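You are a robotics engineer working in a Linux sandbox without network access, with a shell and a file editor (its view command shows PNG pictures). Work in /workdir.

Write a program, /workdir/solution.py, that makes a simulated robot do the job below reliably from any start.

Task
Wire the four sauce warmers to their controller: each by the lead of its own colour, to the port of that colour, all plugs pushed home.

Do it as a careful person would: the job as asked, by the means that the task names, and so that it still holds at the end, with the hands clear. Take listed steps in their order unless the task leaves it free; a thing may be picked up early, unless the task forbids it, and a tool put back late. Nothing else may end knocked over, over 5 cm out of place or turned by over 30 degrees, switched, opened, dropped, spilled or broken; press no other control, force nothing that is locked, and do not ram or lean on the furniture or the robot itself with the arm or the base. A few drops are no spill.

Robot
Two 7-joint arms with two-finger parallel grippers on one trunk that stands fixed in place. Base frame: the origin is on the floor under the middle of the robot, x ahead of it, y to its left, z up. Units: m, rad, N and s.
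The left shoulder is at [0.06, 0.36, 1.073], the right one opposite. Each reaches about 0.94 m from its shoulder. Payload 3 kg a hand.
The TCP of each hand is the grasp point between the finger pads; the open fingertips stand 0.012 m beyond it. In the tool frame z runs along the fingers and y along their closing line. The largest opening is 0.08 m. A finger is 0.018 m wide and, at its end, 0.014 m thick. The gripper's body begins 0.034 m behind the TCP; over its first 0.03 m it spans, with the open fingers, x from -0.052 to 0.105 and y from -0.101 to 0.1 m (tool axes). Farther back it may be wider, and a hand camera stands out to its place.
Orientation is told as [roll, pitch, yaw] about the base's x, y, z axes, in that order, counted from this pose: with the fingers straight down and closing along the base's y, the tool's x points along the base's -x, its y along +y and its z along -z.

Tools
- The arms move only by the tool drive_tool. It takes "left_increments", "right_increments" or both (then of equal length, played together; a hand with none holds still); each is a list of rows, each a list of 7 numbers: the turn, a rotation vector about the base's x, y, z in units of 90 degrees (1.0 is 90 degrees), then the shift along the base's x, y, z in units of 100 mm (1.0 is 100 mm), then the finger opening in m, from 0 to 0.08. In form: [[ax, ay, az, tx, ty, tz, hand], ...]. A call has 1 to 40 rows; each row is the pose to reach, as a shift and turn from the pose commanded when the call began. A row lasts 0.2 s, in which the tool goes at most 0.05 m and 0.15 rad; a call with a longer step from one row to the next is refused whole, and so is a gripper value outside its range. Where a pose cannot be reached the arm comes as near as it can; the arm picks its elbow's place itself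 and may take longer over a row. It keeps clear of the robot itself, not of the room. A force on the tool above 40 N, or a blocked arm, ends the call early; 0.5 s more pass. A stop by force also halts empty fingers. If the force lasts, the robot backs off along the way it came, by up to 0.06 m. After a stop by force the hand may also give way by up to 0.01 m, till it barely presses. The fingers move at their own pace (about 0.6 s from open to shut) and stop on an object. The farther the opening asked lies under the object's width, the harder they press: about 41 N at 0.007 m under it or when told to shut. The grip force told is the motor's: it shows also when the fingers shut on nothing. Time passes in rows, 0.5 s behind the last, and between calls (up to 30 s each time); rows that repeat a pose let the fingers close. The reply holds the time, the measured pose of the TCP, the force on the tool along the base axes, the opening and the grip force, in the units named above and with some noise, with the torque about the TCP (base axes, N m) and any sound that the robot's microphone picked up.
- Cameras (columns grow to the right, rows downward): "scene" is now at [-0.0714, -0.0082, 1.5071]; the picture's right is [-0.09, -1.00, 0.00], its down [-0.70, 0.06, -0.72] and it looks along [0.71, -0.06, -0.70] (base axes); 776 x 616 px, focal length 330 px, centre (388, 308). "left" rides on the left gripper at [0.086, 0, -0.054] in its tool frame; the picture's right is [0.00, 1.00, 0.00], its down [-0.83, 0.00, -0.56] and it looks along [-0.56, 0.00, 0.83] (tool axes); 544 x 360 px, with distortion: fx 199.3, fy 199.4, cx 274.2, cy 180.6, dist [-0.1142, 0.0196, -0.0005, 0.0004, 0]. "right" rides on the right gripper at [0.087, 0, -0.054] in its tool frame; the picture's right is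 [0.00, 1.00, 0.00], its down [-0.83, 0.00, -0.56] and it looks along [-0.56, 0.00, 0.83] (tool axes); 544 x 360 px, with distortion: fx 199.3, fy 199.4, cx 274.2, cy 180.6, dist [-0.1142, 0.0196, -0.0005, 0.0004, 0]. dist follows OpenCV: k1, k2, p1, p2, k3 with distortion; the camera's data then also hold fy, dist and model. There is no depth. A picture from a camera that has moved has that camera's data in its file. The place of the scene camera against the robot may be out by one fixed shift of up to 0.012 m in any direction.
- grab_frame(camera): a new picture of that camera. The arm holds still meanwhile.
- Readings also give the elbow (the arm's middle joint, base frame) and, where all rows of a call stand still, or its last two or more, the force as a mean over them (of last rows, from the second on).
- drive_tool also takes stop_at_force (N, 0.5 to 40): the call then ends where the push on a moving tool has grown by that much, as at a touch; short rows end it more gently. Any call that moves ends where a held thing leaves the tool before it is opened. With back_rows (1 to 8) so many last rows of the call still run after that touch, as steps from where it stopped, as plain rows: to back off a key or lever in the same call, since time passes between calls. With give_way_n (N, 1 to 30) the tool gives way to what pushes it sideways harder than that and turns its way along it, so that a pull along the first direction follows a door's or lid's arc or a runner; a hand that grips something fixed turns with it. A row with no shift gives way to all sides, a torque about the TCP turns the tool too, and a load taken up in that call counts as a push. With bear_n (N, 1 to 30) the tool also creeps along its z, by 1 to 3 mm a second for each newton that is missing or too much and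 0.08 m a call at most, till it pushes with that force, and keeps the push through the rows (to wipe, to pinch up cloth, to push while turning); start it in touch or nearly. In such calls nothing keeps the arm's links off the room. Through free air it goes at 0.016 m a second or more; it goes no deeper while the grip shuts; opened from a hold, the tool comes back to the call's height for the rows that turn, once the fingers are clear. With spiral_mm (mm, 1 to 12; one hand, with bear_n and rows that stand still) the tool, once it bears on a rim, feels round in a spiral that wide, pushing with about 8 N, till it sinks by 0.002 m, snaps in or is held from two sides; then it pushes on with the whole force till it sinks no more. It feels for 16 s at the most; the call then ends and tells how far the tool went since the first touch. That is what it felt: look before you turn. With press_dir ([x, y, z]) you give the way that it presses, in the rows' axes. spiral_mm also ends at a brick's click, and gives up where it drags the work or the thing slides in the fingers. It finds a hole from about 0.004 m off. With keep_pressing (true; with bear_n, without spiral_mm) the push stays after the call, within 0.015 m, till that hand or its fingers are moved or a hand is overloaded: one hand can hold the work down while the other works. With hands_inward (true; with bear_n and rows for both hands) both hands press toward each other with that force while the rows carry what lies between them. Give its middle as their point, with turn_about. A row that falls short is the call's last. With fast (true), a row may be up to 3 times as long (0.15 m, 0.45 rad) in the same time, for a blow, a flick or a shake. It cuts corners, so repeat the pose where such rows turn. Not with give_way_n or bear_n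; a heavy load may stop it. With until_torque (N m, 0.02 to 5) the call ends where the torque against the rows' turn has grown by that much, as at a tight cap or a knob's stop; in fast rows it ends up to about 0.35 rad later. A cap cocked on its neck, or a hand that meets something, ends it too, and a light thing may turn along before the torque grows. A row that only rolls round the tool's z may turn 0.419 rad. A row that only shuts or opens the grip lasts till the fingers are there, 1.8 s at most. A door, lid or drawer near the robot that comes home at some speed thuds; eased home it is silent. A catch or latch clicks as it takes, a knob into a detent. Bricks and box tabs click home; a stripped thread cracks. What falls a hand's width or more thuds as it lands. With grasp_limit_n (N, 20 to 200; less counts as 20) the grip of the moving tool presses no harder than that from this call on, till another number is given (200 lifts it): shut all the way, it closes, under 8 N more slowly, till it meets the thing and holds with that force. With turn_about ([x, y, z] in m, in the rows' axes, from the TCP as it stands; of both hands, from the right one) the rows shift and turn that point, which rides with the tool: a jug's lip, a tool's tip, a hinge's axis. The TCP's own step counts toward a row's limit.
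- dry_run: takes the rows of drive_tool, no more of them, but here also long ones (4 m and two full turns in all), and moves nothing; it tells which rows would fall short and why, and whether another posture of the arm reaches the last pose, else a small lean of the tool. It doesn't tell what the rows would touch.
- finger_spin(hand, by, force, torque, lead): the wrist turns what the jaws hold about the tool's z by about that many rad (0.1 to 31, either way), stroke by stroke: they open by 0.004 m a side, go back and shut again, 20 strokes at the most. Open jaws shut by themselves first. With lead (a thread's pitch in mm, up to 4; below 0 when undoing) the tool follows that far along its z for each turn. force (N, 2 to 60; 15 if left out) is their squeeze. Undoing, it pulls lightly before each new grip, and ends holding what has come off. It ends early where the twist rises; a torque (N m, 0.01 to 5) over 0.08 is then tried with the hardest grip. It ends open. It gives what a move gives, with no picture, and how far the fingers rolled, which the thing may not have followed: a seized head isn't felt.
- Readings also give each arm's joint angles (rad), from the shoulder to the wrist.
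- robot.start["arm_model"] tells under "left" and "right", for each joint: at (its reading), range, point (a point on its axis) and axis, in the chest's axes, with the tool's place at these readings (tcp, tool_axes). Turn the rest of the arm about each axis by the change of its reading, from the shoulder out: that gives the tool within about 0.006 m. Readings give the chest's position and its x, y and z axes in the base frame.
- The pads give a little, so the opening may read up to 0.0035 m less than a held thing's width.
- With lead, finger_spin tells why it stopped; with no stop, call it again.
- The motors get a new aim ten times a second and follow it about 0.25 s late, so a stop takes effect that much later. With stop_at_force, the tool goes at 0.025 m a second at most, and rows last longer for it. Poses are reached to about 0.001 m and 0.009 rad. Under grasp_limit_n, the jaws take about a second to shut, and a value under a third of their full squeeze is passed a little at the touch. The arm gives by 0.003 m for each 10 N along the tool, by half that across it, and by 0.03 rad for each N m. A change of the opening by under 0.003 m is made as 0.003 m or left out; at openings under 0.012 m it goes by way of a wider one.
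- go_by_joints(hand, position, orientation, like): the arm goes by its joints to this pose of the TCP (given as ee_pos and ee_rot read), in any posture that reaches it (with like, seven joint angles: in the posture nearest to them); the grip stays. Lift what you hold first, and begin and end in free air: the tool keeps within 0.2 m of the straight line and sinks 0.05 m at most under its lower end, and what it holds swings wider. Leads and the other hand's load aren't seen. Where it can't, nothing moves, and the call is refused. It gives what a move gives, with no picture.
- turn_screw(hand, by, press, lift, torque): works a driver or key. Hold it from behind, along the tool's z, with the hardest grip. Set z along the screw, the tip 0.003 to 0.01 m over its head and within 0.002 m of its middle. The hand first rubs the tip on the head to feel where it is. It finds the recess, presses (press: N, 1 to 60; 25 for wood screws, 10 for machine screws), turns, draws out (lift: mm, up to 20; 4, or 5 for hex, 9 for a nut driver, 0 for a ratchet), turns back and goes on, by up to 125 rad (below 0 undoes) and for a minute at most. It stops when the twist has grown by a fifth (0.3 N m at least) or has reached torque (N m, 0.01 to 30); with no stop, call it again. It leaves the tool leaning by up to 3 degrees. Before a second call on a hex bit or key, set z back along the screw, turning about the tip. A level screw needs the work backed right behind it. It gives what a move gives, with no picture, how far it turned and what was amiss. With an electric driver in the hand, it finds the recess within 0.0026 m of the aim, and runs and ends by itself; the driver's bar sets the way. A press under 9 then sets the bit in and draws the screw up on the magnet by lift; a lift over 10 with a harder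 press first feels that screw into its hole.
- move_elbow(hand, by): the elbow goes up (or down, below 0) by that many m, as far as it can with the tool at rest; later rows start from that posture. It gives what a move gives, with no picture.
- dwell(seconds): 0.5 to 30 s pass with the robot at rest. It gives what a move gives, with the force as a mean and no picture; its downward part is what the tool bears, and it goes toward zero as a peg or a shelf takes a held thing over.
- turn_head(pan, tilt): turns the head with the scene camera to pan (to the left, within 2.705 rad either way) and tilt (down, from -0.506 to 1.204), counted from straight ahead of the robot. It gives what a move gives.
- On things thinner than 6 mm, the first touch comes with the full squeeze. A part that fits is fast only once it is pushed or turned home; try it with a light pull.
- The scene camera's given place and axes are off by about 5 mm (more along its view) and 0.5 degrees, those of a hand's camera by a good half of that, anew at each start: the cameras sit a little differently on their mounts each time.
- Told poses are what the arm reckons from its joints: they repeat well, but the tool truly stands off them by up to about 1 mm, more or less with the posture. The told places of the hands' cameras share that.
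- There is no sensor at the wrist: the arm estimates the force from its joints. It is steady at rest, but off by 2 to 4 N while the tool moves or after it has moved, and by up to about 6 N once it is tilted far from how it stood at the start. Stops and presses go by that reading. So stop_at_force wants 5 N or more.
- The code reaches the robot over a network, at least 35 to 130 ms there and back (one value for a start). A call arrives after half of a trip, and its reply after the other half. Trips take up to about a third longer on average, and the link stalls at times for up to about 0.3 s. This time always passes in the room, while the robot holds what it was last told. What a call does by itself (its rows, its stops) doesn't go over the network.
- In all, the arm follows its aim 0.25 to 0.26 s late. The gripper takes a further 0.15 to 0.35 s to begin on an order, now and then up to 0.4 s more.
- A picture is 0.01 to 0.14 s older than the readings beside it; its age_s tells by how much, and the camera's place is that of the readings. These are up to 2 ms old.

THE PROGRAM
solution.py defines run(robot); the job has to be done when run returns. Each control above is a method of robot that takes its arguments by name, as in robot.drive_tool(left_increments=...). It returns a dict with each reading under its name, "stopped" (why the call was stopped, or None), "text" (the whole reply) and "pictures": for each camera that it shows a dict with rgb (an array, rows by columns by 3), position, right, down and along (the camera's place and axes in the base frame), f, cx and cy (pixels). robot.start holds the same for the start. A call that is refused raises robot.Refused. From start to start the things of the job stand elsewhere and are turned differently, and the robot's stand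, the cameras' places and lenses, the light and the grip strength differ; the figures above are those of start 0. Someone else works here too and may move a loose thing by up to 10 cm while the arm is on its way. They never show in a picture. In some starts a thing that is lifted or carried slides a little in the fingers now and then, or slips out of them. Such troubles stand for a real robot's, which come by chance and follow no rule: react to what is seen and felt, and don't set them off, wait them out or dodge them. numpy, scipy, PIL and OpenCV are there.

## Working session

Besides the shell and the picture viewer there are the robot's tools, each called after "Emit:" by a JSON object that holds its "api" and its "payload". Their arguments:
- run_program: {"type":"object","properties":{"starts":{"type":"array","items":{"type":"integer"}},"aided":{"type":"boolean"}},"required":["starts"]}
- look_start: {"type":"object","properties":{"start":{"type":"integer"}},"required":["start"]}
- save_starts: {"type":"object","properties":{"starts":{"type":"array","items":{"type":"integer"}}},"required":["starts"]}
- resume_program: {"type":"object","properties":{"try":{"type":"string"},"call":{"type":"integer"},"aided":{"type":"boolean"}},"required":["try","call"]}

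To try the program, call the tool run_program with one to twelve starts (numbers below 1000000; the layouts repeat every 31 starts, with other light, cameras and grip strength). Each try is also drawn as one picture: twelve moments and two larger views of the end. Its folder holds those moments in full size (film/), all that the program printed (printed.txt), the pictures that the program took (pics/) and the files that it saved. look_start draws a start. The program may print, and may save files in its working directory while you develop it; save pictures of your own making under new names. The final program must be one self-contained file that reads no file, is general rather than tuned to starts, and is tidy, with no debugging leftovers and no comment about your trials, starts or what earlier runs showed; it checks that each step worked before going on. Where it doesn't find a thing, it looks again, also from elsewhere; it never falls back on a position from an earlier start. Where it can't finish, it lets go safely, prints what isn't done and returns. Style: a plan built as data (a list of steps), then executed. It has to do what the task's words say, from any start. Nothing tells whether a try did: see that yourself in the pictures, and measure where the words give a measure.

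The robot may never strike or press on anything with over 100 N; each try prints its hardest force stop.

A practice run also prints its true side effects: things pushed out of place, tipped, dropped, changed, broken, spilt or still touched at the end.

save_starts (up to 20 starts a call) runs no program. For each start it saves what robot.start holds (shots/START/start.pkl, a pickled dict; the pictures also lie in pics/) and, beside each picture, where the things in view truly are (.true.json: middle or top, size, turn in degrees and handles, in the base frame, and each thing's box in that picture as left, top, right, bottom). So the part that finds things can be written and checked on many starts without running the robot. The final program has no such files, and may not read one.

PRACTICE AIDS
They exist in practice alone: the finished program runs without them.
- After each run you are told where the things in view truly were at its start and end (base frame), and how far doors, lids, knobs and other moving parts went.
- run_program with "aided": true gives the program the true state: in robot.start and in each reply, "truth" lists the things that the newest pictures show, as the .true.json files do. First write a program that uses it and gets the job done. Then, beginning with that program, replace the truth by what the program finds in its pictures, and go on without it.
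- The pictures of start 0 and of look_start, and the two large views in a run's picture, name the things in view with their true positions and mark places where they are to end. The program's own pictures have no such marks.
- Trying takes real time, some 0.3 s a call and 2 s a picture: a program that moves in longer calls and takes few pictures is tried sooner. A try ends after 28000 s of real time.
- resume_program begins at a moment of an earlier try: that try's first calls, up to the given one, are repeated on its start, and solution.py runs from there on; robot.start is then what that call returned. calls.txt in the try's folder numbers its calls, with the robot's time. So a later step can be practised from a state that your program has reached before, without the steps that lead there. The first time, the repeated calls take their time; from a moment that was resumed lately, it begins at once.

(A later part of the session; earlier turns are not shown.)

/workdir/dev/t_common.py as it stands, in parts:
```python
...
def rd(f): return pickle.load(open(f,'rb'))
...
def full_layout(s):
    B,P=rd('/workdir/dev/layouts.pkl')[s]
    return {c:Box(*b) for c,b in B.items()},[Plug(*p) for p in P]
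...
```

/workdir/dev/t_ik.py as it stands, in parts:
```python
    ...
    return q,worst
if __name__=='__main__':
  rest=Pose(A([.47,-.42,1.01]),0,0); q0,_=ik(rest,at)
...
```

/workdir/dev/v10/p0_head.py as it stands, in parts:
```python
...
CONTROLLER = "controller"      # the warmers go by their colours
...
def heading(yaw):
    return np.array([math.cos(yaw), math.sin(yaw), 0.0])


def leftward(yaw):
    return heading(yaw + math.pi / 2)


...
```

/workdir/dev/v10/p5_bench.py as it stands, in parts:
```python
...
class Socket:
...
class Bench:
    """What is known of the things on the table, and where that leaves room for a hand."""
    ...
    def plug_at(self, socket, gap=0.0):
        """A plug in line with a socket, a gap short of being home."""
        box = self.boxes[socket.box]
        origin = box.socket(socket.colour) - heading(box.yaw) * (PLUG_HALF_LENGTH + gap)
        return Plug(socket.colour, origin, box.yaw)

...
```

Emit:
{"api": "run_program", "payload": {"starts": [200,201,202,203,204,205,206,207,208,209,210,211]}}

```text
start 200: the program ran to its end; ended at 1333 s after 603 calls; force stops 0; side effects: none; picture: runs/060_start200/film.png
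truly, at the start (base frame, m): red lead middle [0.588, -0.176, 0.742]; red plug middle [0.653, -0.04, 0.746], turned -109.0 degrees; red plug middle [0.689, -0.064, 0.746], turned -29.0 degrees; yellow lead middle [0.519, 0.17, 0.741]; yellow plug middle [0.557, 0.024, 0.746], turned -157.0 degrees; yellow plug middle [0.597, 0.041, 0.746], turned -154.0 degrees; green lead middle [0.664, -0.377, 0.742]; green plug middle [0.655, -0.226, 0.746], turned -161.0 degrees; green plug middle [0.699, -0.23, 0.746], turned -5.0 degrees; blue lead middle [0.627, 0.181, 0.742]; blue plug middle [0.646, 0.031, 0.746], turned -153.0 degrees; blue plug middle [0.688, 0.043, 0.746], turned -14.0 degrees; curry warmer middle [0.799, 0.148, 0.808], turned -84.0 degrees; gravy warmer middle [0.797, 0.304, 0.808], turned -76.0 degrees; pesto warmer middle [0.813, -0.234, 0.808], turned -89.0 degrees
truly, at the end (base frame, m): red lead middle [0.687, 0.133, 0.773]; red plug middle [0.72, 0.285, 0.773], turned -167.0 degrees; red plug middle [0.77, -0.029, 0.774], turned 180.0 degrees; yellow lead middle [0.604, 0.049, 0.75]; yellow plug middle [0.768, 0.015, 0.774], turned -162.0 degrees; yellow plug middle [0.72, 0.139, 0.774], turned -156.0 degrees; green lead middle [0.611, -0.166, 0.751]; green plug middle [0.775, -0.117, 0.774], turned -73.0 degrees; green plug middle [0.734, -0.236, 0.774], turned 25.0 degrees; blue lead middle [0.681, -0.236, 0.756]; blue plug middle [0.838, -0.382, 0.774], turned -101.0 degrees; blue plug middle [0.773, -0.073, 0.774], turned -177.0 degrees; gravy warmer middle [0.797, 0.304, 0.808], turned -76.0 degrees
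All eight plugs are home.

start 201: the program ran to its end; ended at 1357 s after 605 calls; force stops 0; side effects: none; picture: runs/060_start201/film.png
truly, at the start (base frame, m): red lead middle [0.674, -0.158, 0.743]; red plug middle [0.609, -0.036, 0.746], turned -151.0 degrees; red plug middle [0.641, -0.001, 0.746], turned 168.0 degrees; yellow lead middle [0.59, 0.301, 0.742]; yellow plug middle [0.533, 0.161, 0.746], turned 167.0 degrees; yellow plug middle [0.575, 0.15, 0.746], turned -49.0 degrees; green lead middle [0.645, -0.293, 0.742]; green plug middle [0.627, -0.144, 0.746], turned -76.0 degrees; green plug middle [0.678, -0.144, 0.746], turned 3.0 degrees; blue lead middle [0.733, 0.318, 0.742]; blue plug middle [0.7, 0.18, 0.746], turned 86.0 degrees; blue plug middle [0.742, 0.165, 0.746], turned 77.0 degrees; curry warmer middle [0.846, 0.193, 0.808], turned -87.0 degrees; pesto warmer middle [0.805, -0.199, 0.808], turned -95.0 degrees; gravy warmer middle [0.832, 0.33, 0.808], turned -91.0 degrees; warmer controller middle [0.811, -0.001, 0.771], turned -87.0 degrees
truly, at the end (base frame, m): red lead middle [0.663, 0.195, 0.77]; red plug middle [0.756, 0.33, 0.773], turned -178.0 degrees; red plug middle [0.737, 0.014, 0.774], turned 178.0 degrees; yellow lead middle [0.607, 0.131, 0.748]; yellow plug middle [0.734, 0.058, 0.774], turned -125.0 degrees; yellow plug middle [0.767, 0.189, 0.773], turned -170.0 degrees; green lead middle [0.589, -0.13, 0.751]; green plug middle [0.744, -0.073, 0.774], turned 22.0 degrees; green plug middle [0.726, -0.191, 0.774], turned 60.0 degrees; blue lead middle [0.657, -0.201, 0.755]; blue plug middle [0.819, -0.333, 0.774], turned -101.0 degrees; blue plug middle [0.74, -0.03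, 0.774], turned -175.0 degrees; gravy warmer middle [0.835, 0.329, 0.808], turned -91.0 degrees
All eight plugs are home.

start 202: the program ran to its end; ended at 1371 s after 626 calls; force stops 0; side effects: none; picture: runs/060_start202/film.png
truly, at the start (base frame, m): red lead middle [0.603, -0.104, 0.755]; red plug middle [0.616, 0.041, 0.746], turned -4.0 degrees; red plug middle [0.653, 0.04, 0.746], turned -22.0 degrees; yellow lead middle [0.587, 0.347, 0.743]; yellow plug middle [0.533, 0.206, 0.746], turned 118.0 degrees; yellow plug middle [0.575, 0.197, 0.746], turned -114.0 degrees; green lead middle [0.681, -0.218, 0.742]; green plug middle [0.644, -0.073, 0.746], turned -122.0 degrees; green plug middle [0.686, -0.067, 0.746], turned 117.0 degrees; blue lead middle [0.629, 0.297, 0.743]; blue plug middle [0.633, 0.15, 0.746], turned -163.0 degrees; blue plug middle [0.677, 0.151, 0.746], turned 175.0 degrees; cream warmer middle [0.809, -0.29, 0.808], turned -102.0 degrees; pesto warmer middle [0.8, -0.139, 0.808], turned -96.0 degrees
truly, at the end (base frame, m): red lead middle [0.691, 0.212, 0.775]; red plug middle [0.795, 0.363, 0.774], turned 122.0 degrees; red plug middle [0.708, 0.069, 0.774], turned -175.0 degrees; yellow lead middle [0.595, 0.183, 0.748]; yellow plug middle [0.709, 0.113, 0.774], turned -101.0 degrees; yellow plug middle [0.763, 0.218, 0.773], turned -169.0 degrees; green lead middle [0.576, -0.092, 0.752]; green plug middle [0.722, -0.135, 0.774], turned -6.0 degrees; green plug middle [0.704, -0.019, 0.774], turned -29.0 degrees; blue lead middle [0.619, -0.121, 0.763]; blue plug middle [0.731, -0.274, 0.773], turned -17.0 degrees; blue plug middle [0.706, 0.025, 0.774], turned 84.0 degrees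; cream warmer middle [0.809, -0.29, 0.808], turned -102.0 degrees
All eight plugs are home.

start 203: the program ran to its end; ended at 1345 s after 574 calls; force stops 0; side effects: none; picture: runs/060_start203/film.png
truly, at the start (base frame, m): red lead middle [0.571, -0.223, 0.743]; red plug middle [0.537, -0.076, 0.746], turned 141.0 degrees; red plug middle [0.581, -0.073, 0.746], turned -178.0 degrees; yellow lead middle [0.673, 0.256, 0.742]; yellow plug middle [0.655, 0.106, 0.746], turned -177.0 degrees; yellow plug middle [0.699, 0.108, 0.746], turned -33.0 degrees; green lead middle [0.638, -0.279, 0.743]; green plug middle [0.667, -0.133, 0.746], turned -122.0 degrees; green plug middle [0.71, -0.145, 0.746], turned -36.0 degrees; blue lead middle [0.758, 0.084, 0.742]; blue plug middle [0.667, -0.037, 0.746], turned -64.0 degrees; blue plug middle [0.706, -0.058, 0.746], turned -87.0 degrees; curry warmer middle [0.792, 0.134, 0.809], turned -84.0 degrees; gravy warmer middle [0.812, 0.285, 0.808], turned -80.0 degrees; pesto warmer middle [0.823, -0.243, 0.808], turned -94.0 degrees
truly, at the end (base frame, m): red lead middle [0.633, 0.108, 0.757]; red plug middle [0.756, -0.027, 0.774], turned -96.0 degrees; red plug middle [0.734, 0.269, 0.773], turned -160.0 degrees; yellow lead middle [0.596, 0.057, 0.751]; yellow plug middle [0.761, 0.017, 0.774], turned -98.0 degrees; yellow plug middle [0.715, 0.129, 0.774], turned 169.0 degrees; green lead middle [0.6, -0.172, 0.749]; green plug middle [0.746, -0.114, 0.773], turned 0.0 degrees; green plug middle [0.743, -0.238, 0.774], turned 41.0 degrees; blue lead middle [0.663, -0.221, 0.759]; blue plug middle [0.751, -0.07, 0.774], turned 76.0 degrees; blue plug middle [0.777,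 -0.38, 0.774], turned 172.0 degrees; gravy warmer middle [0.812, 0.284, 0.808], turned -79.0 degrees; cream warmer middle [0.851, -0.408, 0.808], turned -111.0 degrees
All eight plugs are home.

start 204: the program ran to its end; ended at 1339 s after 572 calls; force stops 0; side effects: none; picture: runs/060_start204/film.png
truly, at the start (base frame, m): red lead middle [0.642, -0.141, 0.742]; red plug middle [0.59, -0.013, 0.746], turned 143.0 degrees; red plug middle [0.626, 0.012, 0.746], turned 98.0 degrees; yellow lead middle [0.488, 0.203, 0.727]; yellow plug middle [0.541, 0.064, 0.746], turned -113.0 degrees; yellow plug middle [0.579, 0.086, 0.746], turned -103.0 degrees; green lead middle [0.7, -0.304, 0.742]; green plug middle [0.676, -0.155, 0.746], turned -154.0 degrees; green plug middle [0.72, -0.154, 0.746], turned 1.0 degrees; blue lead middle [0.656, 0.272, 0.742]; blue plug middle [0.627, 0.124, 0.746], turned -171.0 degrees; blue plug middle [0.671, 0.122, 0.746], turned -32.0 degrees; pesto warmer middle [0.813, -0.184, 0.808], turned -91.0 degrees; warmer controller middle [0.805, -0.001, 0.771], turned -86.0 degrees; curry warmer middle [0.862, 0.18, 0.808], turned -91.0 degrees
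truly, at the end (base frame, m): red lead middle [0.726, 0.186, 0.766]; red plug middle [0.807, 0.329, 0.775], turned -172.0 degrees; red plug middle [0.73, 0.015, 0.774], turned -104.0 degrees; yellow lead middle [0.613, 0.135, 0.75]; yellow plug middle [0.727, 0.059, 0.773], turned -160.0 degrees; yellow plug middle [0.783, 0.182, 0.774], turned 179.0 degrees; green lead middle [0.723, -0.182, 0.771]; green plug middle [0.736, -0.073, 0.774], turned -85.0 degrees; green plug middle [0.734, -0.184, 0.774], turned -148.0 degrees; blue lead middle [0.607, -0.171, 0.752]; blue plug middle [0.739, -0.322, 0.773], turned 173.0 degrees; blue plug middle [0.733, -0.029, 0.774], turned 114.0 degrees; cream warmer middle [0.817, -0.34, 0.808], turned -103.0 degrees
All eight plugs are home.

start 205: the program ran to its end; ended at 1338 s after 580 calls; force stops 0; side effects: none; picture: runs/060_start205/film.png
truly, at the start (base frame, m): red lead middle [0.571, -0.348, 0.742]; red plug middle [0.545, -0.199, 0.746], turned -73.0 degrees; red plug middle [0.589, -0.198, 0.746], turned 6.0 degrees; yellow lead middle [0.609, 0.226, 0.743]; yellow plug middle [0.558, 0.084, 0.746], turned 155.0 degrees; yellow plug middle [0.6, 0.076, 0.746], turned 106.0 degrees; green lead middle [0.693, -0.332, 0.742]; green plug middle [0.639, -0.191, 0.746], turned -143.0 degrees; green plug middle [0.682, -0.181, 0.746], turned 13.0 degrees; blue lead middle [0.67, 0.249, 0.743]; blue plug middle [0.67, 0.101, 0.746], turned -19.0 degrees; blue plug middle [0.712, 0.103, 0.746], turned 28.0 degrees; curry warmer middle [0.839, 0.138, 0.808], turned -95.0 degrees; gravy warmer middle [0.832, 0.281, 0.808], turned -84.0 degrees
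truly, at the end (base frame, m): red lead middle [0.672, 0.15, 0.777]; red plug middle [0.753, 0.271, 0.773], turned -170.0 degrees; red plug middle [0.766, -0.026, 0.775], turned 163.0 degrees; yellow lead middle [0.62, 0.082, 0.749]; yellow plug middle [0.768, 0.018, 0.774], turned -139.0 degrees; yellow plug middle [0.76, 0.145, 0.774], turned 173.0 degrees; green lead middle [0.632, -0.194, 0.75]; green plug middle [0.763, -0.114, 0.773], turned 10.0 degrees; green plug middle [0.787, -0.243, 0.774], turned 8.0 degrees; blue lead middle [0.675, -0.263, 0.755]; blue plug middle [0.765, -0.07, 0.774], turned 56.0 degrees; blue plug middle [0.774, -0.392, 0.773], turned -166.0 degrees; cream warmer middle [0.854, -0.386, 0.808], turned -86.0 degrees; gravy warmer middle [0.833, 0.28, 0.808], turned -83.0 degrees
All eight plugs are home.

start 206: the program ran to its end; ended at 1221 s after 541 calls; force stops 0; side effects: none; picture: runs/060_start206/film.png
truly, at the start (base frame, m): red lead middle [0.63, -0.097, 0.742]; red plug middle [0.606, 0.03, 0.746], turned 167.0 degrees; red plug middle [0.643, 0.054, 0.746], turned 92.0 degrees; yellow lead middle [0.609, 0.279, 0.742]; yellow plug middle [0.554, 0.152, 0.746], turned 34.0 degrees; yellow plug middle [0.591, 0.126, 0.746], turned 55.0 degrees; green lead middle [0.673, -0.266, 0.742]; green plug middle [0.653, -0.124, 0.746], turned 162.0 degrees; green plug middle [0.696, -0.114, 0.746], turned 88.0 degrees; blue lead middle [0.672, 0.377, 0.742]; blue plug middle [0.657, 0.227, 0.746], turned -170.0 degrees; blue plug middle [0.701, 0.229, 0.746], turned -26.0 degrees; curry warmer middle [0.867, 0.229, 0.808], turned -85.0 degrees; gravy warmer middle [0.833, 0.402, 0.808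], turned -67.0 degrees; cream warmer middle [0.808, -0.294, 0.808], turned -98.0 degrees; warmer controller middle [0.823, 0.047, 0.771], turned -91.0 degrees
truly, at the end (base frame, m): red lead middle [0.632, 0.226, 0.751]; red plug middle [0.759, 0.372, 0.775], turned -155.0 degrees; red plug middle [0.749, 0.07, 0.774], turned -55.0 degrees; yellow lead middle [0.723, 0.2, 0.754]; yellow plug middle [0.75, 0.114, 0.774], turned -59.0 degrees; yellow plug middle [0.788, 0.222, 0.774], turned -163.0 degrees; green lead middle [0.622, -0.083, 0.751]; green plug middle [0.748, -0.018, 0.774], turned -26.0 degrees; green plug middle [0.785, -0.128, 0.774], turned -83.0 degrees; blue lead middle [0.653, -0.121, 0.759]; blue plug middle [0.73, -0.283, 0.774], turned -164.0 degrees; blue plug middle [0.749, 0.026, 0.774], turned -91.0 degrees; cream warmer middle [0.808, -0.294, 0.808], turned -98.0 degrees; gravy warmer middle [0.833, 0.402, 0.808], turned -68.0 degrees
All eight plugs are home.

start 207: the program ran to its end; ended at 1333 s after 598 calls; force stops 0; side effects: none; picture: runs/060_start207/film.png
truly, at the start (base frame, m): red lead middle [0.638, -0.122, 0.742]; red plug middle [0.67, 0.0, 0.746], turned 175.0 degrees; red plug middle [0.714, 0.009, 0.746], turned 71.0 degrees; yellow lead middle [0.667, 0.307, 0.742]; yellow plug middle [0.658, 0.156, 0.747], turned -88.0 degrees; yellow plug middle [0.7, 0.159, 0.746], turned 175.0 degrees; green lead middle [0.661, -0.138, 0.744]; green plug middle [0.589, -0.011, 0.746], turned 99.0 degrees; green plug middle [0.627, 0.011, 0.746], turned 150.0 degrees; blue lead middle [0.617, 0.215, 0.742]; blue plug middle [0.67, 0.074, 0.746], turned 166.0 degrees; blue plug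 middle [0.708, 0.095, 0.746], turned 143.0 degrees; curry warmer middle [0.835, 0.184, 0.808], turned -88.0 degrees; gravy warmer middle [0.825, 0.336, 0.808], turned -92.0 degrees; pesto warmer middle [0.805, -0.183, 0.808], turned -87.0 degrees
truly, at the end (base frame, m): red lead middle [0.651, 0.179, 0.768]; red plug middle [0.756, 0.337, 0.773], turned -178.0 degrees; red plug middle [0.767, 0.024, 0.774], turned -18.0 degrees; yellow lead middle [0.618, 0.119, 0.75]; yellow plug middle [0.77, 0.068, 0.774], turned -171.0 degrees; yellow plug middle [0.756, 0.181, 0.774], turned 118.0 degrees; green lead middle [0.601, -0.1, 0.753]; green plug middle [0.761, -0.064, 0.774], turned 2.0 degrees; green plug middle [0.725, -0.186, 0.774], turned -60.0 degrees; blue lead middle [0.635, -0.167, 0.756]; blue plug middle [0.759, -0.325, 0.774], turned -166.0 degrees; blue plug middle [0.764, -0.02, 0.774], turned -110.0 degrees; gravy warmer middle [0.836, 0.334, 0.808], turned -92.0 degrees; cream warmer middle [0.838, -0.327, 0.808], turned -91.0 degrees
All eight plugs are home.

start 208: the program ran to its end; ended at 1495 s after 661 calls; force stops 0; side effects: none; picture: runs/060_start208/film.png
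truly, at the start (base frame, m): red lead middle [0.619, -0.156, 0.742]; red plug middle [0.602, -0.007, 0.746], turned -77.0 degrees; red plug middle [0.646, -0.008, 0.746], turned 2.0 degrees; yellow lead middle [0.63, 0.284, 0.744]; yellow plug middle [0.55, 0.158, 0.746], turned 7.0 degrees; yellow plug middle [0.588, 0.137, 0.746], turned -8.0 degrees; green lead middle [0.691, -0.294, 0.742]; green plug middle [0.659, -0.146, 0.746], turned -152.0 degrees; green plug middle [0.703, -0.143, 0.746], turned 3.0 degrees; blue lead middle [0.653, 0.269, 0.744]; blue plug middle [0.666, 0.116, 0.746], turned -82.0 degrees; blue plug middle [0.705, 0.13, 0.746], turned 54.0 degrees; pesto warmer middle [0.806, -0.192, 0.808], turned -95.0 degrees; warmer controller middle [0.799, -0.007, 0.771], turned -92.0 degrees; cream warmer middle [0.886, -0.334, 0.808], turned -91.0 degrees; gravy warmer middle [0.782, 0.328, 0.808], turned -85.0 degrees
truly, at the end (base frame, m): red lead middle [0.665, 0.205, 0.765]; red plug middle [0.703, 0.321, 0.774], turned -85.0 degrees; red plug middle [0.726, 0.017, 0.774], turned -92.0 degrees; yellow lead middle [0.586, 0.119, 0.75]; yellow plug middle [0.727, 0.061, 0.774], turned -116.0 degrees; yellow plug middle [0.733, 0.165, 0.774], turned 44.0 degrees; green lead middle [0.58, -0.114, 0.75]; green plug middle [0.723, -0.071, 0.774], turned -7.0 degrees; green plug middle [0.727, -0.185, 0.774], turned -46.0 degrees; blue lead middle [0.663, -0.193, 0.759]; blue plug middle [0.724, -0.027, 0.774], turned 76.0 degrees; blue plug middle [0.806, -0.333, 0.774], turned -99.0 degrees; gravy warmer middle [0.782, 0.328, 0.808], turned -85.0 degrees
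All eight plugs are home.

start 209: the program ran to its end; ended at 1329 s after 602 calls; force stops 0; side effects: none; picture: runs/060_start209/film.png
truly, at the start (base frame, m): red lead middle [0.568, -0.163, 0.743]; red plug middle [0.552, -0.01, 0.746], turned 82.0 degrees; red plug middle [0.593, -0.018, 0.746], turned 61.0 degrees; yellow lead middle [0.617, 0.322, 0.742]; yellow plug middle [0.55, 0.187, 0.746], turned 158.0 degrees; yellow plug middle [0.592, 0.173, 0.746], turned 74.0 degrees; green lead middle [0.624, -0.174, 0.743]; green plug middle [0.635, -0.027, 0.746], turned -171.0 degrees; green plug middle [0.677, -0.028, 0.746], turned 154.0 degrees; blue lead middle [0.555, 0.206, 0.744]; blue plug middle [0.587, 0.061, 0.746], turned -66.0 degrees; blue plug middle [0.628, 0.079, 0.746], turned -66.0 degrees; cream warmer middle [0.8, -0.328, 0.808], turned -83.0 degrees; curry warmer middle [0.77, 0.184, 0.808], turned -86.0 degrees; pesto warmer middle [0.812, -0.179, 0.808], turned -84.0 degrees; gravy warmer middle [0.791, 0.345, 0.808], turned -68.0 degrees
truly, at the end (base frame, m): red lead middle [0.584, 0.162, 0.751]; red plug middle [0.717, 0.313, 0.775], turned -152.0 degrees; red plug middle [0.705, 0.024, 0.774], turned 1.0 degrees; yellow lead middle [0.661, 0.164, 0.754]; yellow plug middle [0.705, 0.068, 0.774], turned -113.0 degrees; yellow plug middle [0.691, 0.179, 0.774], turned -179.0 degrees; green lead middle [0.576, -0.149, 0.752]; green plug middle [0.706, -0.064, 0.774], turned -48.0 degrees; green plug middle [0.733, -0.186, 0.774], turned 12.0 degrees; blue lead middle [0.588, -0.183, 0.756]; blue plug middle [0.722, -0.337, 0.774], turned -99.0 degrees; blue plug middle [0.705, -0.021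, 0.774], turned -128.0 degrees; gravy warmer middle [0.791, 0.344, 0.808], turned -67.0 degrees; cream warmer middle [0.8, -0.328, 0.808], turned -83.0 degrees; curry warmer middle [0.77, 0.184, 0.808], turned -86.0 degrees
All eight plugs are home.

start 210: the program ran to its end; ended at 1517 s after 702 calls; force stops 0; side effects: none; picture: runs/060_start210/film.png
truly, at the start (base frame, m): red lead middle [0.58, -0.253, 0.743]; red plug middle [0.574, -0.102, 0.747], turned -98.0 degrees; red plug middle [0.622, -0.107, 0.746], turned 25.0 degrees; yellow lead middle [0.611, 0.379, 0.742]; yellow plug middle [0.617, 0.228, 0.746], turned -169.0 degrees; yellow plug middle [0.66, 0.236, 0.746], turned -24.0 degrees; green lead middle [0.59, -0.067, 0.742]; green plug middle [0.638, 0.076, 0.746], turned -55.0 degrees; green plug middle [0.677, 0.056, 0.746], turned 14.0 degrees; blue lead middle [0.713, 0.299, 0.742]; blue plug middle [0.66, 0.158, 0.746], turned 180.0 degrees; blue plug middle [0.704, 0.149, 0.746], turned -41.0 degrees; pesto warmer middle [0.85, -0.126, 0.808], turned -83.0 degrees; curry warmer middle [0.86, 0.24, 0.808], turned -90.0 degrees; gravy warmer middle [0.84, 0.382, 0.808], turned -85.0 degrees; warmer controller middle [0.832, 0.06, 0.771], turned -84.0 degrees
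truly, at the end (base frame, m): red lead middle [0.7, 0.239, 0.762]; red plug middle [0.763, 0.376, 0.773], turned -173.0 degrees; red plug middle [0.756, 0.073, 0.775], turned -179.0 degrees; yellow lead middle [0.741, 0.213, 0.762]; yellow plug middle [0.752, 0.117, 0.774], turned -66.0 degrees; yellow plug middle [0.78, 0.24, 0.775], turned -90.0 degrees; green lead middle [0.624, -0.093, 0.752]; green plug middle [0.766, -0.014, 0.774], turned 13.0 degrees; green plug middle [0.771, -0.135, 0.774], turned -19.0 degrees; blue lead middle [0.688, -0.138, 0.756]; blue plug middle [0.861, -0.263, 0.774], turned -97.0 degrees; blue plug middle [0.761, 0.03, 0.774], turned -147.0 degrees; gravy warmer middle [0.842, 0.383, 0.808], turned -85.0 degrees
All eight plugs are home.

start 211: the program ran to its end; ended at 1342 s after 588 calls; force stops 1, the hardest at 40 N; side effects: none; picture: runs/060_start211/film.png
truly, at the start (base frame, m): red lead middle [0.595, -0.104, 0.742]; red plug middle [0.551, 0.024, 0.746], turned 166.0 degrees; red plug middle [0.588, 0.048, 0.746], turned 100.0 degrees; yellow lead middle [0.535, 0.306, 0.742]; yellow plug middle [0.539, 0.155, 0.746], turned -170.0 degrees; yellow plug middle [0.583, 0.163, 0.746], turned -26.0 degrees; green lead middle [0.646, -0.187, 0.742]; green plug middle [0.645, -0.036, 0.746], turned -164.0 degrees; green plug middle [0.689, -0.042, 0.746], turned -8.0 degrees; blue lead middle [0.698, 0.2, 0.742]; blue plug middle [0.669, 0.052, 0.746], turned -171.0 degrees; blue plug middle [0.713, 0.05, 0.746], turned -32.0 degrees; pesto warmer middle [0.807, -0.139, 0.808], turned -94.0 degrees; cream warmer middle [0.814, -0.295, 0.808], turned -103.0 degrees; warmer controller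 middle [0.808, 0.045, 0.771], turned -95.0 degrees
truly, at the end (base frame, m): red lead middle [0.699, 0.233, 0.76]; red plug middle [0.741, 0.074, 0.773], turned 84.0 degrees; red plug middle [0.88, 0.353, 0.775], turned -58.0 degrees; yellow lead middle [0.603, 0.183, 0.751]; yellow plug middle [0.746, 0.118, 0.774], turned 180.0 degrees; yellow plug middle [0.75, 0.234, 0.774], turned -128.0 degrees; green lead middle [0.585, -0.074, 0.752]; green plug middle [0.732, -0.014, 0.774], turned 43.0 degrees; green plug middle [0.728, -0.132, 0.774], turned 45.0 degrees; blue lead middle [0.611, -0.115, 0.756]; blue plug middle [0.737, -0.278, 0.774], turned 80.0 degrees; blue plug middle [0.737, 0.03, 0.774], turned 95.0 degrees; cream warmer middle [0.814, -0.295, 0.808], turned -103.0 degrees
All eight plugs are home.
```

```bash
cd /workdir; ls runs/060_start200; cat dev/t_end.py | head -30; cat runs/060_start2*/printed.txt | sort | uniq -c; grep -n "stop" runs/060_start211/calls.txt | grep -v stop_at | head -5 | cut -c1-200
```

```text
calls.txt
film
film.png
pics
printed.txt
solution.py
# t_end.py NNN : last top view of each start of a run (+ hang pictures with 'h')
from seq import *
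O=[];L=[]
for r in sorted(glob.glob(f'/workdir/runs/{sys.argv[1]}_start*'),key=lambda r:int(r.split('start')[1])):
    n=max(int(os.path.basename(f)[1:4]) for f in glob.glob(r+'/p[0-9]*.pkl'))
    for lo in range(n-1,0,-1):
        o,l=tops(os.path.basename(r),lo,9999,1)
        if o: break
    O+=o; L+=l
    if len(sys.argv)>2:
        for f in (sorted(glob.glob(r+'/p*hang*'))+[None]*2)[:2]:
            O.append(cv2.resize(rd(f)['pictures']['scene']['rgb'][90:420],O[0].shape[1::-1]) if f else 0*O[0]); L.append('')
mont(O,3,'/workdir/dev/a.png',L)
     12 All eight plugs are home.
```

View /workdir/runs/060_start211/film.png

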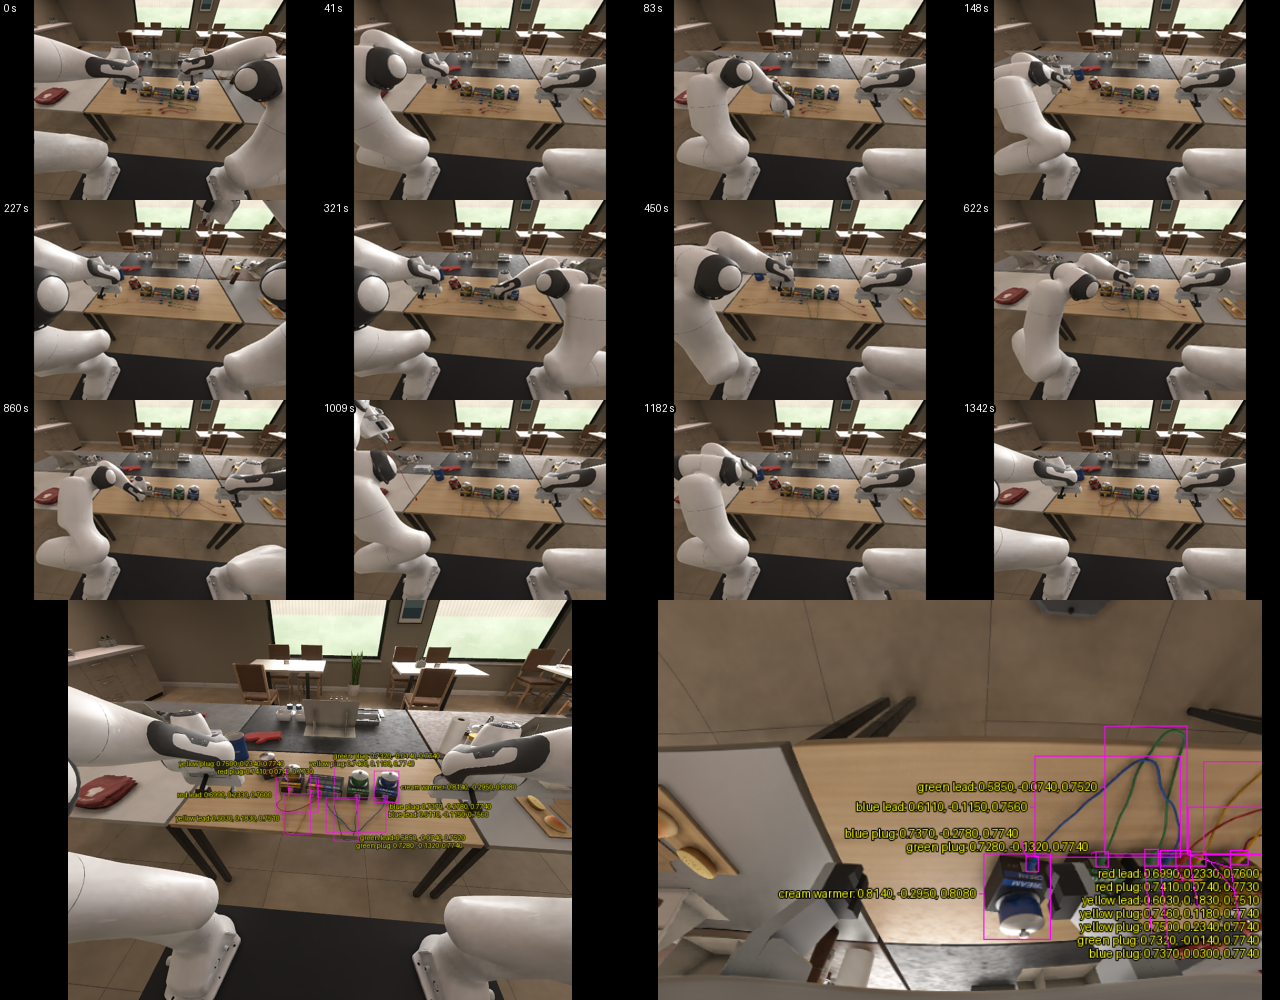

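```bash
cd /workdir/dev; cat > t_gap.py <<'EOF'
from t_replay import *
# start: plugs r r y y g g b b (mm) ; moved boxes {colour:(x,y,turn)}
def check(s,P,moved={}):
    B=full_layout(s%31)[0]; b=Bench(); b.boxes=dict(B); out=[]
    for c,(x,y,t) in moved.items():
        yaw=math.radians(t+90); o=np.array([x/1e3,y/1e3,B[c].origin[2]])-heading(yaw)*(0.065)
        b.boxes[c]=replace(B[c],origin=o,yaw=yaw)
    P=np.array(P).reshape(4,2,2)/1e3
    for c,pp in zip(('red','yellow','green','blue'),P):
        for so in (Socket(CONTROLLER,c),Socket(c,c)):
            pl=b.plug_at(so); d=min((p-pl.origin[:2] for p in pp),key=np.linalg.norm)
            out.append('%4.1f/%4.1f'%(-1e3*d@heading(pl.yaw)[:2],1e3*d@leftward(pl.yaw)[:2]))
    print(s,*out)
if __name__=='__main__':
  check(200,[720,285,770,-29,768,15,720,139,775,-117,734,-236,838,-382,773,-73])
  check(201,[756,330,737,14,734,58,767,189,744,-73,726,-191,819,-333,740,-30],{'red':(835,329,-91)})
  check(202,[795,363,708,69,709,113,763,218,722,-135,704,-19,731,-274,706,25])
  check(203,[756,-27,734,269,761,17,715,129,746,-114,743,-238,751,-70,777,-380])
  check(204,[807,329,730,15,727,59,783,182,736,-73,734,-184,739,-322,733,-29])
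  check(205,[753,271,766,-26,768,18,760,145,763,-114,787,-243,765,-70,774,-392],{'red':(833,280,-83)})
  check(206,[759,372,749,70,750,114,788,222,748,-18,785,-128,730,-283,749,26])
  check(207,[756,337,767,24,770,68,756,181,761,-64,725,-186,759,-325,764,-20],{'red':(836,334,-92)})
  check(208,[703,321,726,17,727,61,733,165,723,-71,727,-185,724,-27,806,-333])
  check(209,[717,313,705,24,705,68,691,179,706,-64,733,-186,722,-337,705,-21],{'red':(791,344,-67)})
  check(210,[763,376,756,73,752,117,780,240,766,-14,771,-135,861,-263,761,30],{'red':(842,383,-85)})
  check(211,[741,74,880,353,746,118,750,234,732,-14,728,-132,737,-278,737,30])
EOF
python3 t_gap.py
```

```text
200  0.5/-0.3  0.8/ 0.2  0.1/-0.7  1.0/-0.7  0.1/ 0.4  0.5/-0.6 -0.2/ 0.0 -0.4/-0.6
201 -0.4/-3.3  0.5/-0.4  0.3/-3.7  0.5/ 1.1 -2.8/-1.8  0.9/ 1.1 -1.1/-3.0  1.4/ 0.9
202  0.3/ 0.2  0.8/-0.7  0.9/-0.2 -0.1/ 0.2  1.3/ 1.0 -0.5/-4.2  0.8/ 0.6  1.1/-0.6
203  0.6/-1.1  0.9/-1.2  1.0/-1.2 -1.5/ 4.1 -0.1/ 0.2  0.7/ 0.5  0.3/ 0.0  1.0/ 0.6
204  0.2/-1.0  1.5/-0.8  0.1/-1.3  0.5/ 0.6  0.4/-0.4  0.5/-1.4  0.3/-0.7  1.5/-0.0
205  1.3/-0.8  2.0/ 0.8  0.8/-1.2  0.8/ 0.1  1.2/-0.0  0.6/-0.1  0.8/-0.4  0.7/-0.5
206  0.9/-0.5  1.3/ 1.3  0.7/-0.9  0.8/-0.1  0.4/ 0.3  1.3/-0.1  0.1/-0.1  0.3/ 0.0
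207  0.5/-2.6  1.6/ 0.2  1.3/-2.9  0.6/-0.2 -1.2/-2.0  1.5/ 1.2 -0.4/-2.3  0.5/ 0.6
208  0.3/-0.8  1.8/-0.0  0.8/-1.2  1.1/-0.3  0.2/-0.0  0.9/ 1.1  0.8/-0.4  0.5/-0.4
209  0.5/-1.2  1.7/ 0.4  0.5/-1.6  0.7/-0.5 -0.5/-0.4  0.9/ 0.3  0.5/-1.8  0.1/-0.4
210  0.7/-1.3  0.8/-0.1  0.1/-1.5  1.5/-0.0 -0.1/-0.1  1.0/ 0.7  0.2/-0.2  1.0/ 0.7Traceback (most recent call last):
  File "/workdir/dev/t_gap.py", line 26, in <module>
    check(211,[741,74,880,353,746,118,750,234,732,-14,728,-132,737,-278,737,30])
    ~~~~~^^^^^^^^^^^^^^^^^^^^^^^^^^^^^^^^^^^^^^^^^^^^^^^^^^^^^^^^^^^^^^^^^^^^^^^
  File "/workdir/dev/t_gap.py", line 11, in check
    pl=b.plug_at(so); d=min((p-pl.origin[:2] for p in pp),key=np.linalg.norm)
  File "p5_bench", line 56, in plug_at
KeyError: 'red'
```

```bash
cd /workdir/dev; grep -h "^seat" ../runs/05[49]_*/log.txt | awk '{print $3,$4,$6}' | sort | uniq -c; cat > t_gap2.py <<'EOF'
from t_replay import *
import collections
R=collections.defaultdict(list)
for r in sorted(glob.glob('/workdir/runs/05[49]_start*')):
    if r.endswith('054_start116'): continue
    seen={}
    for f in sorted(glob.glob(r+'/p[0-9]*.pkl'))[-10:]:
        T=rd(f)['truth']
        for c,n in (('red','gravy'),('yellow','curry'),('green','pesto'),('blue','cream')):
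            W=[t for t in T if t['name']==n+' warmer']; P=[t for t in T if t['name']==c+' plug']
            if W and P:
                d=min(np.linalg.norm((np.array(p['centre'])-W[0]['centre'])[:2]) for p in P)
                if d<.09: seen[c]=d
    for c,d in seen.items(): R[c].append(d*1e3)
for c,v in R.items(): print(c,len(v),'mean %.2f'%np.mean(v),' '.join('%.1f'%x for x in sorted(v)))
EOF
python3 t_gap2.py; grep -B14 "^seat the red warmer" ../runs/059_start148/log.txt | grep push | head; grep "push" ../runs/059_start148/log.txt | tail -12
```

```text
     48 blue port True
     46 blue warmer True
     46 green port True
     46 green warmer True
     46 red port True
      7 red warmer False
     46 red warmer True
      1 yellow port False
     46 yellow port True
     46 yellow warmer True
yellow 23 mean 79.32 78.5 79.0 79.0 79.0 79.0 79.0 79.0 79.0 79.1 79.1 79.1 79.2 79.2 79.3 79.3 79.3 79.4 79.6 79.8 80.1 80.1 80.2 80.2
blue 23 mean 79.36 78.5 78.9 78.9 79.1 79.1 79.1 79.1 79.2 79.2 79.2 79.3 79.4 79.4 79.4 79.5 79.5 79.6 79.6 79.6 79.6 80.0 80.0 80.0
red 23 mean 79.60 78.4 78.6 79.2 79.2 79.2 79.3 79.3 79.4 79.4 79.5 79.5 79.6 79.6 79.7 79.8 79.8 80.0 80.0 80.1 80.1 80.2 80.3 80.4
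green 23 mean 79.20 78.3 78.6 78.6 79.0 79.0 79.0 79.0 79.0 79.0 79.0 79.0 79.1 79.1 79.2 79.3 79.3 79.3 79.3 79.4 79.7 80.0 80.0 80.2
   push 8.9 [-11.1   1.6   2.2] snap -1.2 
   push 9.4 [-5.4  1.4  0.1]  -1.3 
   push 9.8 [-9.2  2.1  2.1]  -1.2 
   push 1.6 [-3.  -0.2 -2.2]  -2.3 
   push 2.1 [-6.  -0.1 -2. ]  -2.3 
   push 3.2 [-7.6  0.6 -1.8]  -2.3 
   push 4.3 [-9.2  1.7 -1.4]  -2.0 
   push 4.9 [-7.1  2.1 -2.5]  -2.0 
   push 5.6 [-8.1  3.3 -0.8]  -1.5 
   push 6.7 [-9.3  3.5  0.8]  -1.4 
   push 7.3 [-9.2  3.6  0.7]  -1.4 
   push 8.4 [-9.1  5.9  1. ]  -1.3 
   push 8.9 [-11.1   1.6   2.2] snap -1.2 
   push 9.4 [-5.4  1.4  0.1]  -1.3 
   push 9.8 [-9.2  2.1  2.1]  -1.2 
```

```bash
cd /workdir/dev; grep "^seat.*False" ../runs/05[49]_*/log.txt | cut -c9-; grep -h "^seat.*False" ../runs/04[0-9]_*/log.txt ../runs/05[0-3]_*/log.txt | awk '{print $5}' | sort | tr '\n' ' '
```

```text
054_start102/log.txt:seat the red warmer 0.0064 False @756 p125
054_start109/log.txt:seat the red warmer 0.0036 False @534 p93
054_start97/log.txt:seat the red warmer 0.0116 False @480 p81
054_start97/log.txt:seat the red warmer 0.0036 False @509 p82
054_start97/log.txt:seat the red warmer None False @535 p83
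059_start133/log.txt:seat the red warmer 0.0065 False @746 p128
059_start147/log.txt:seat the red warmer None False @607 p99
059_start152/log.txt:seat the yellow port None False @505 p81
0.0040 0.0046 0.0059 0.0096 0.0107 None None None None None None 
```

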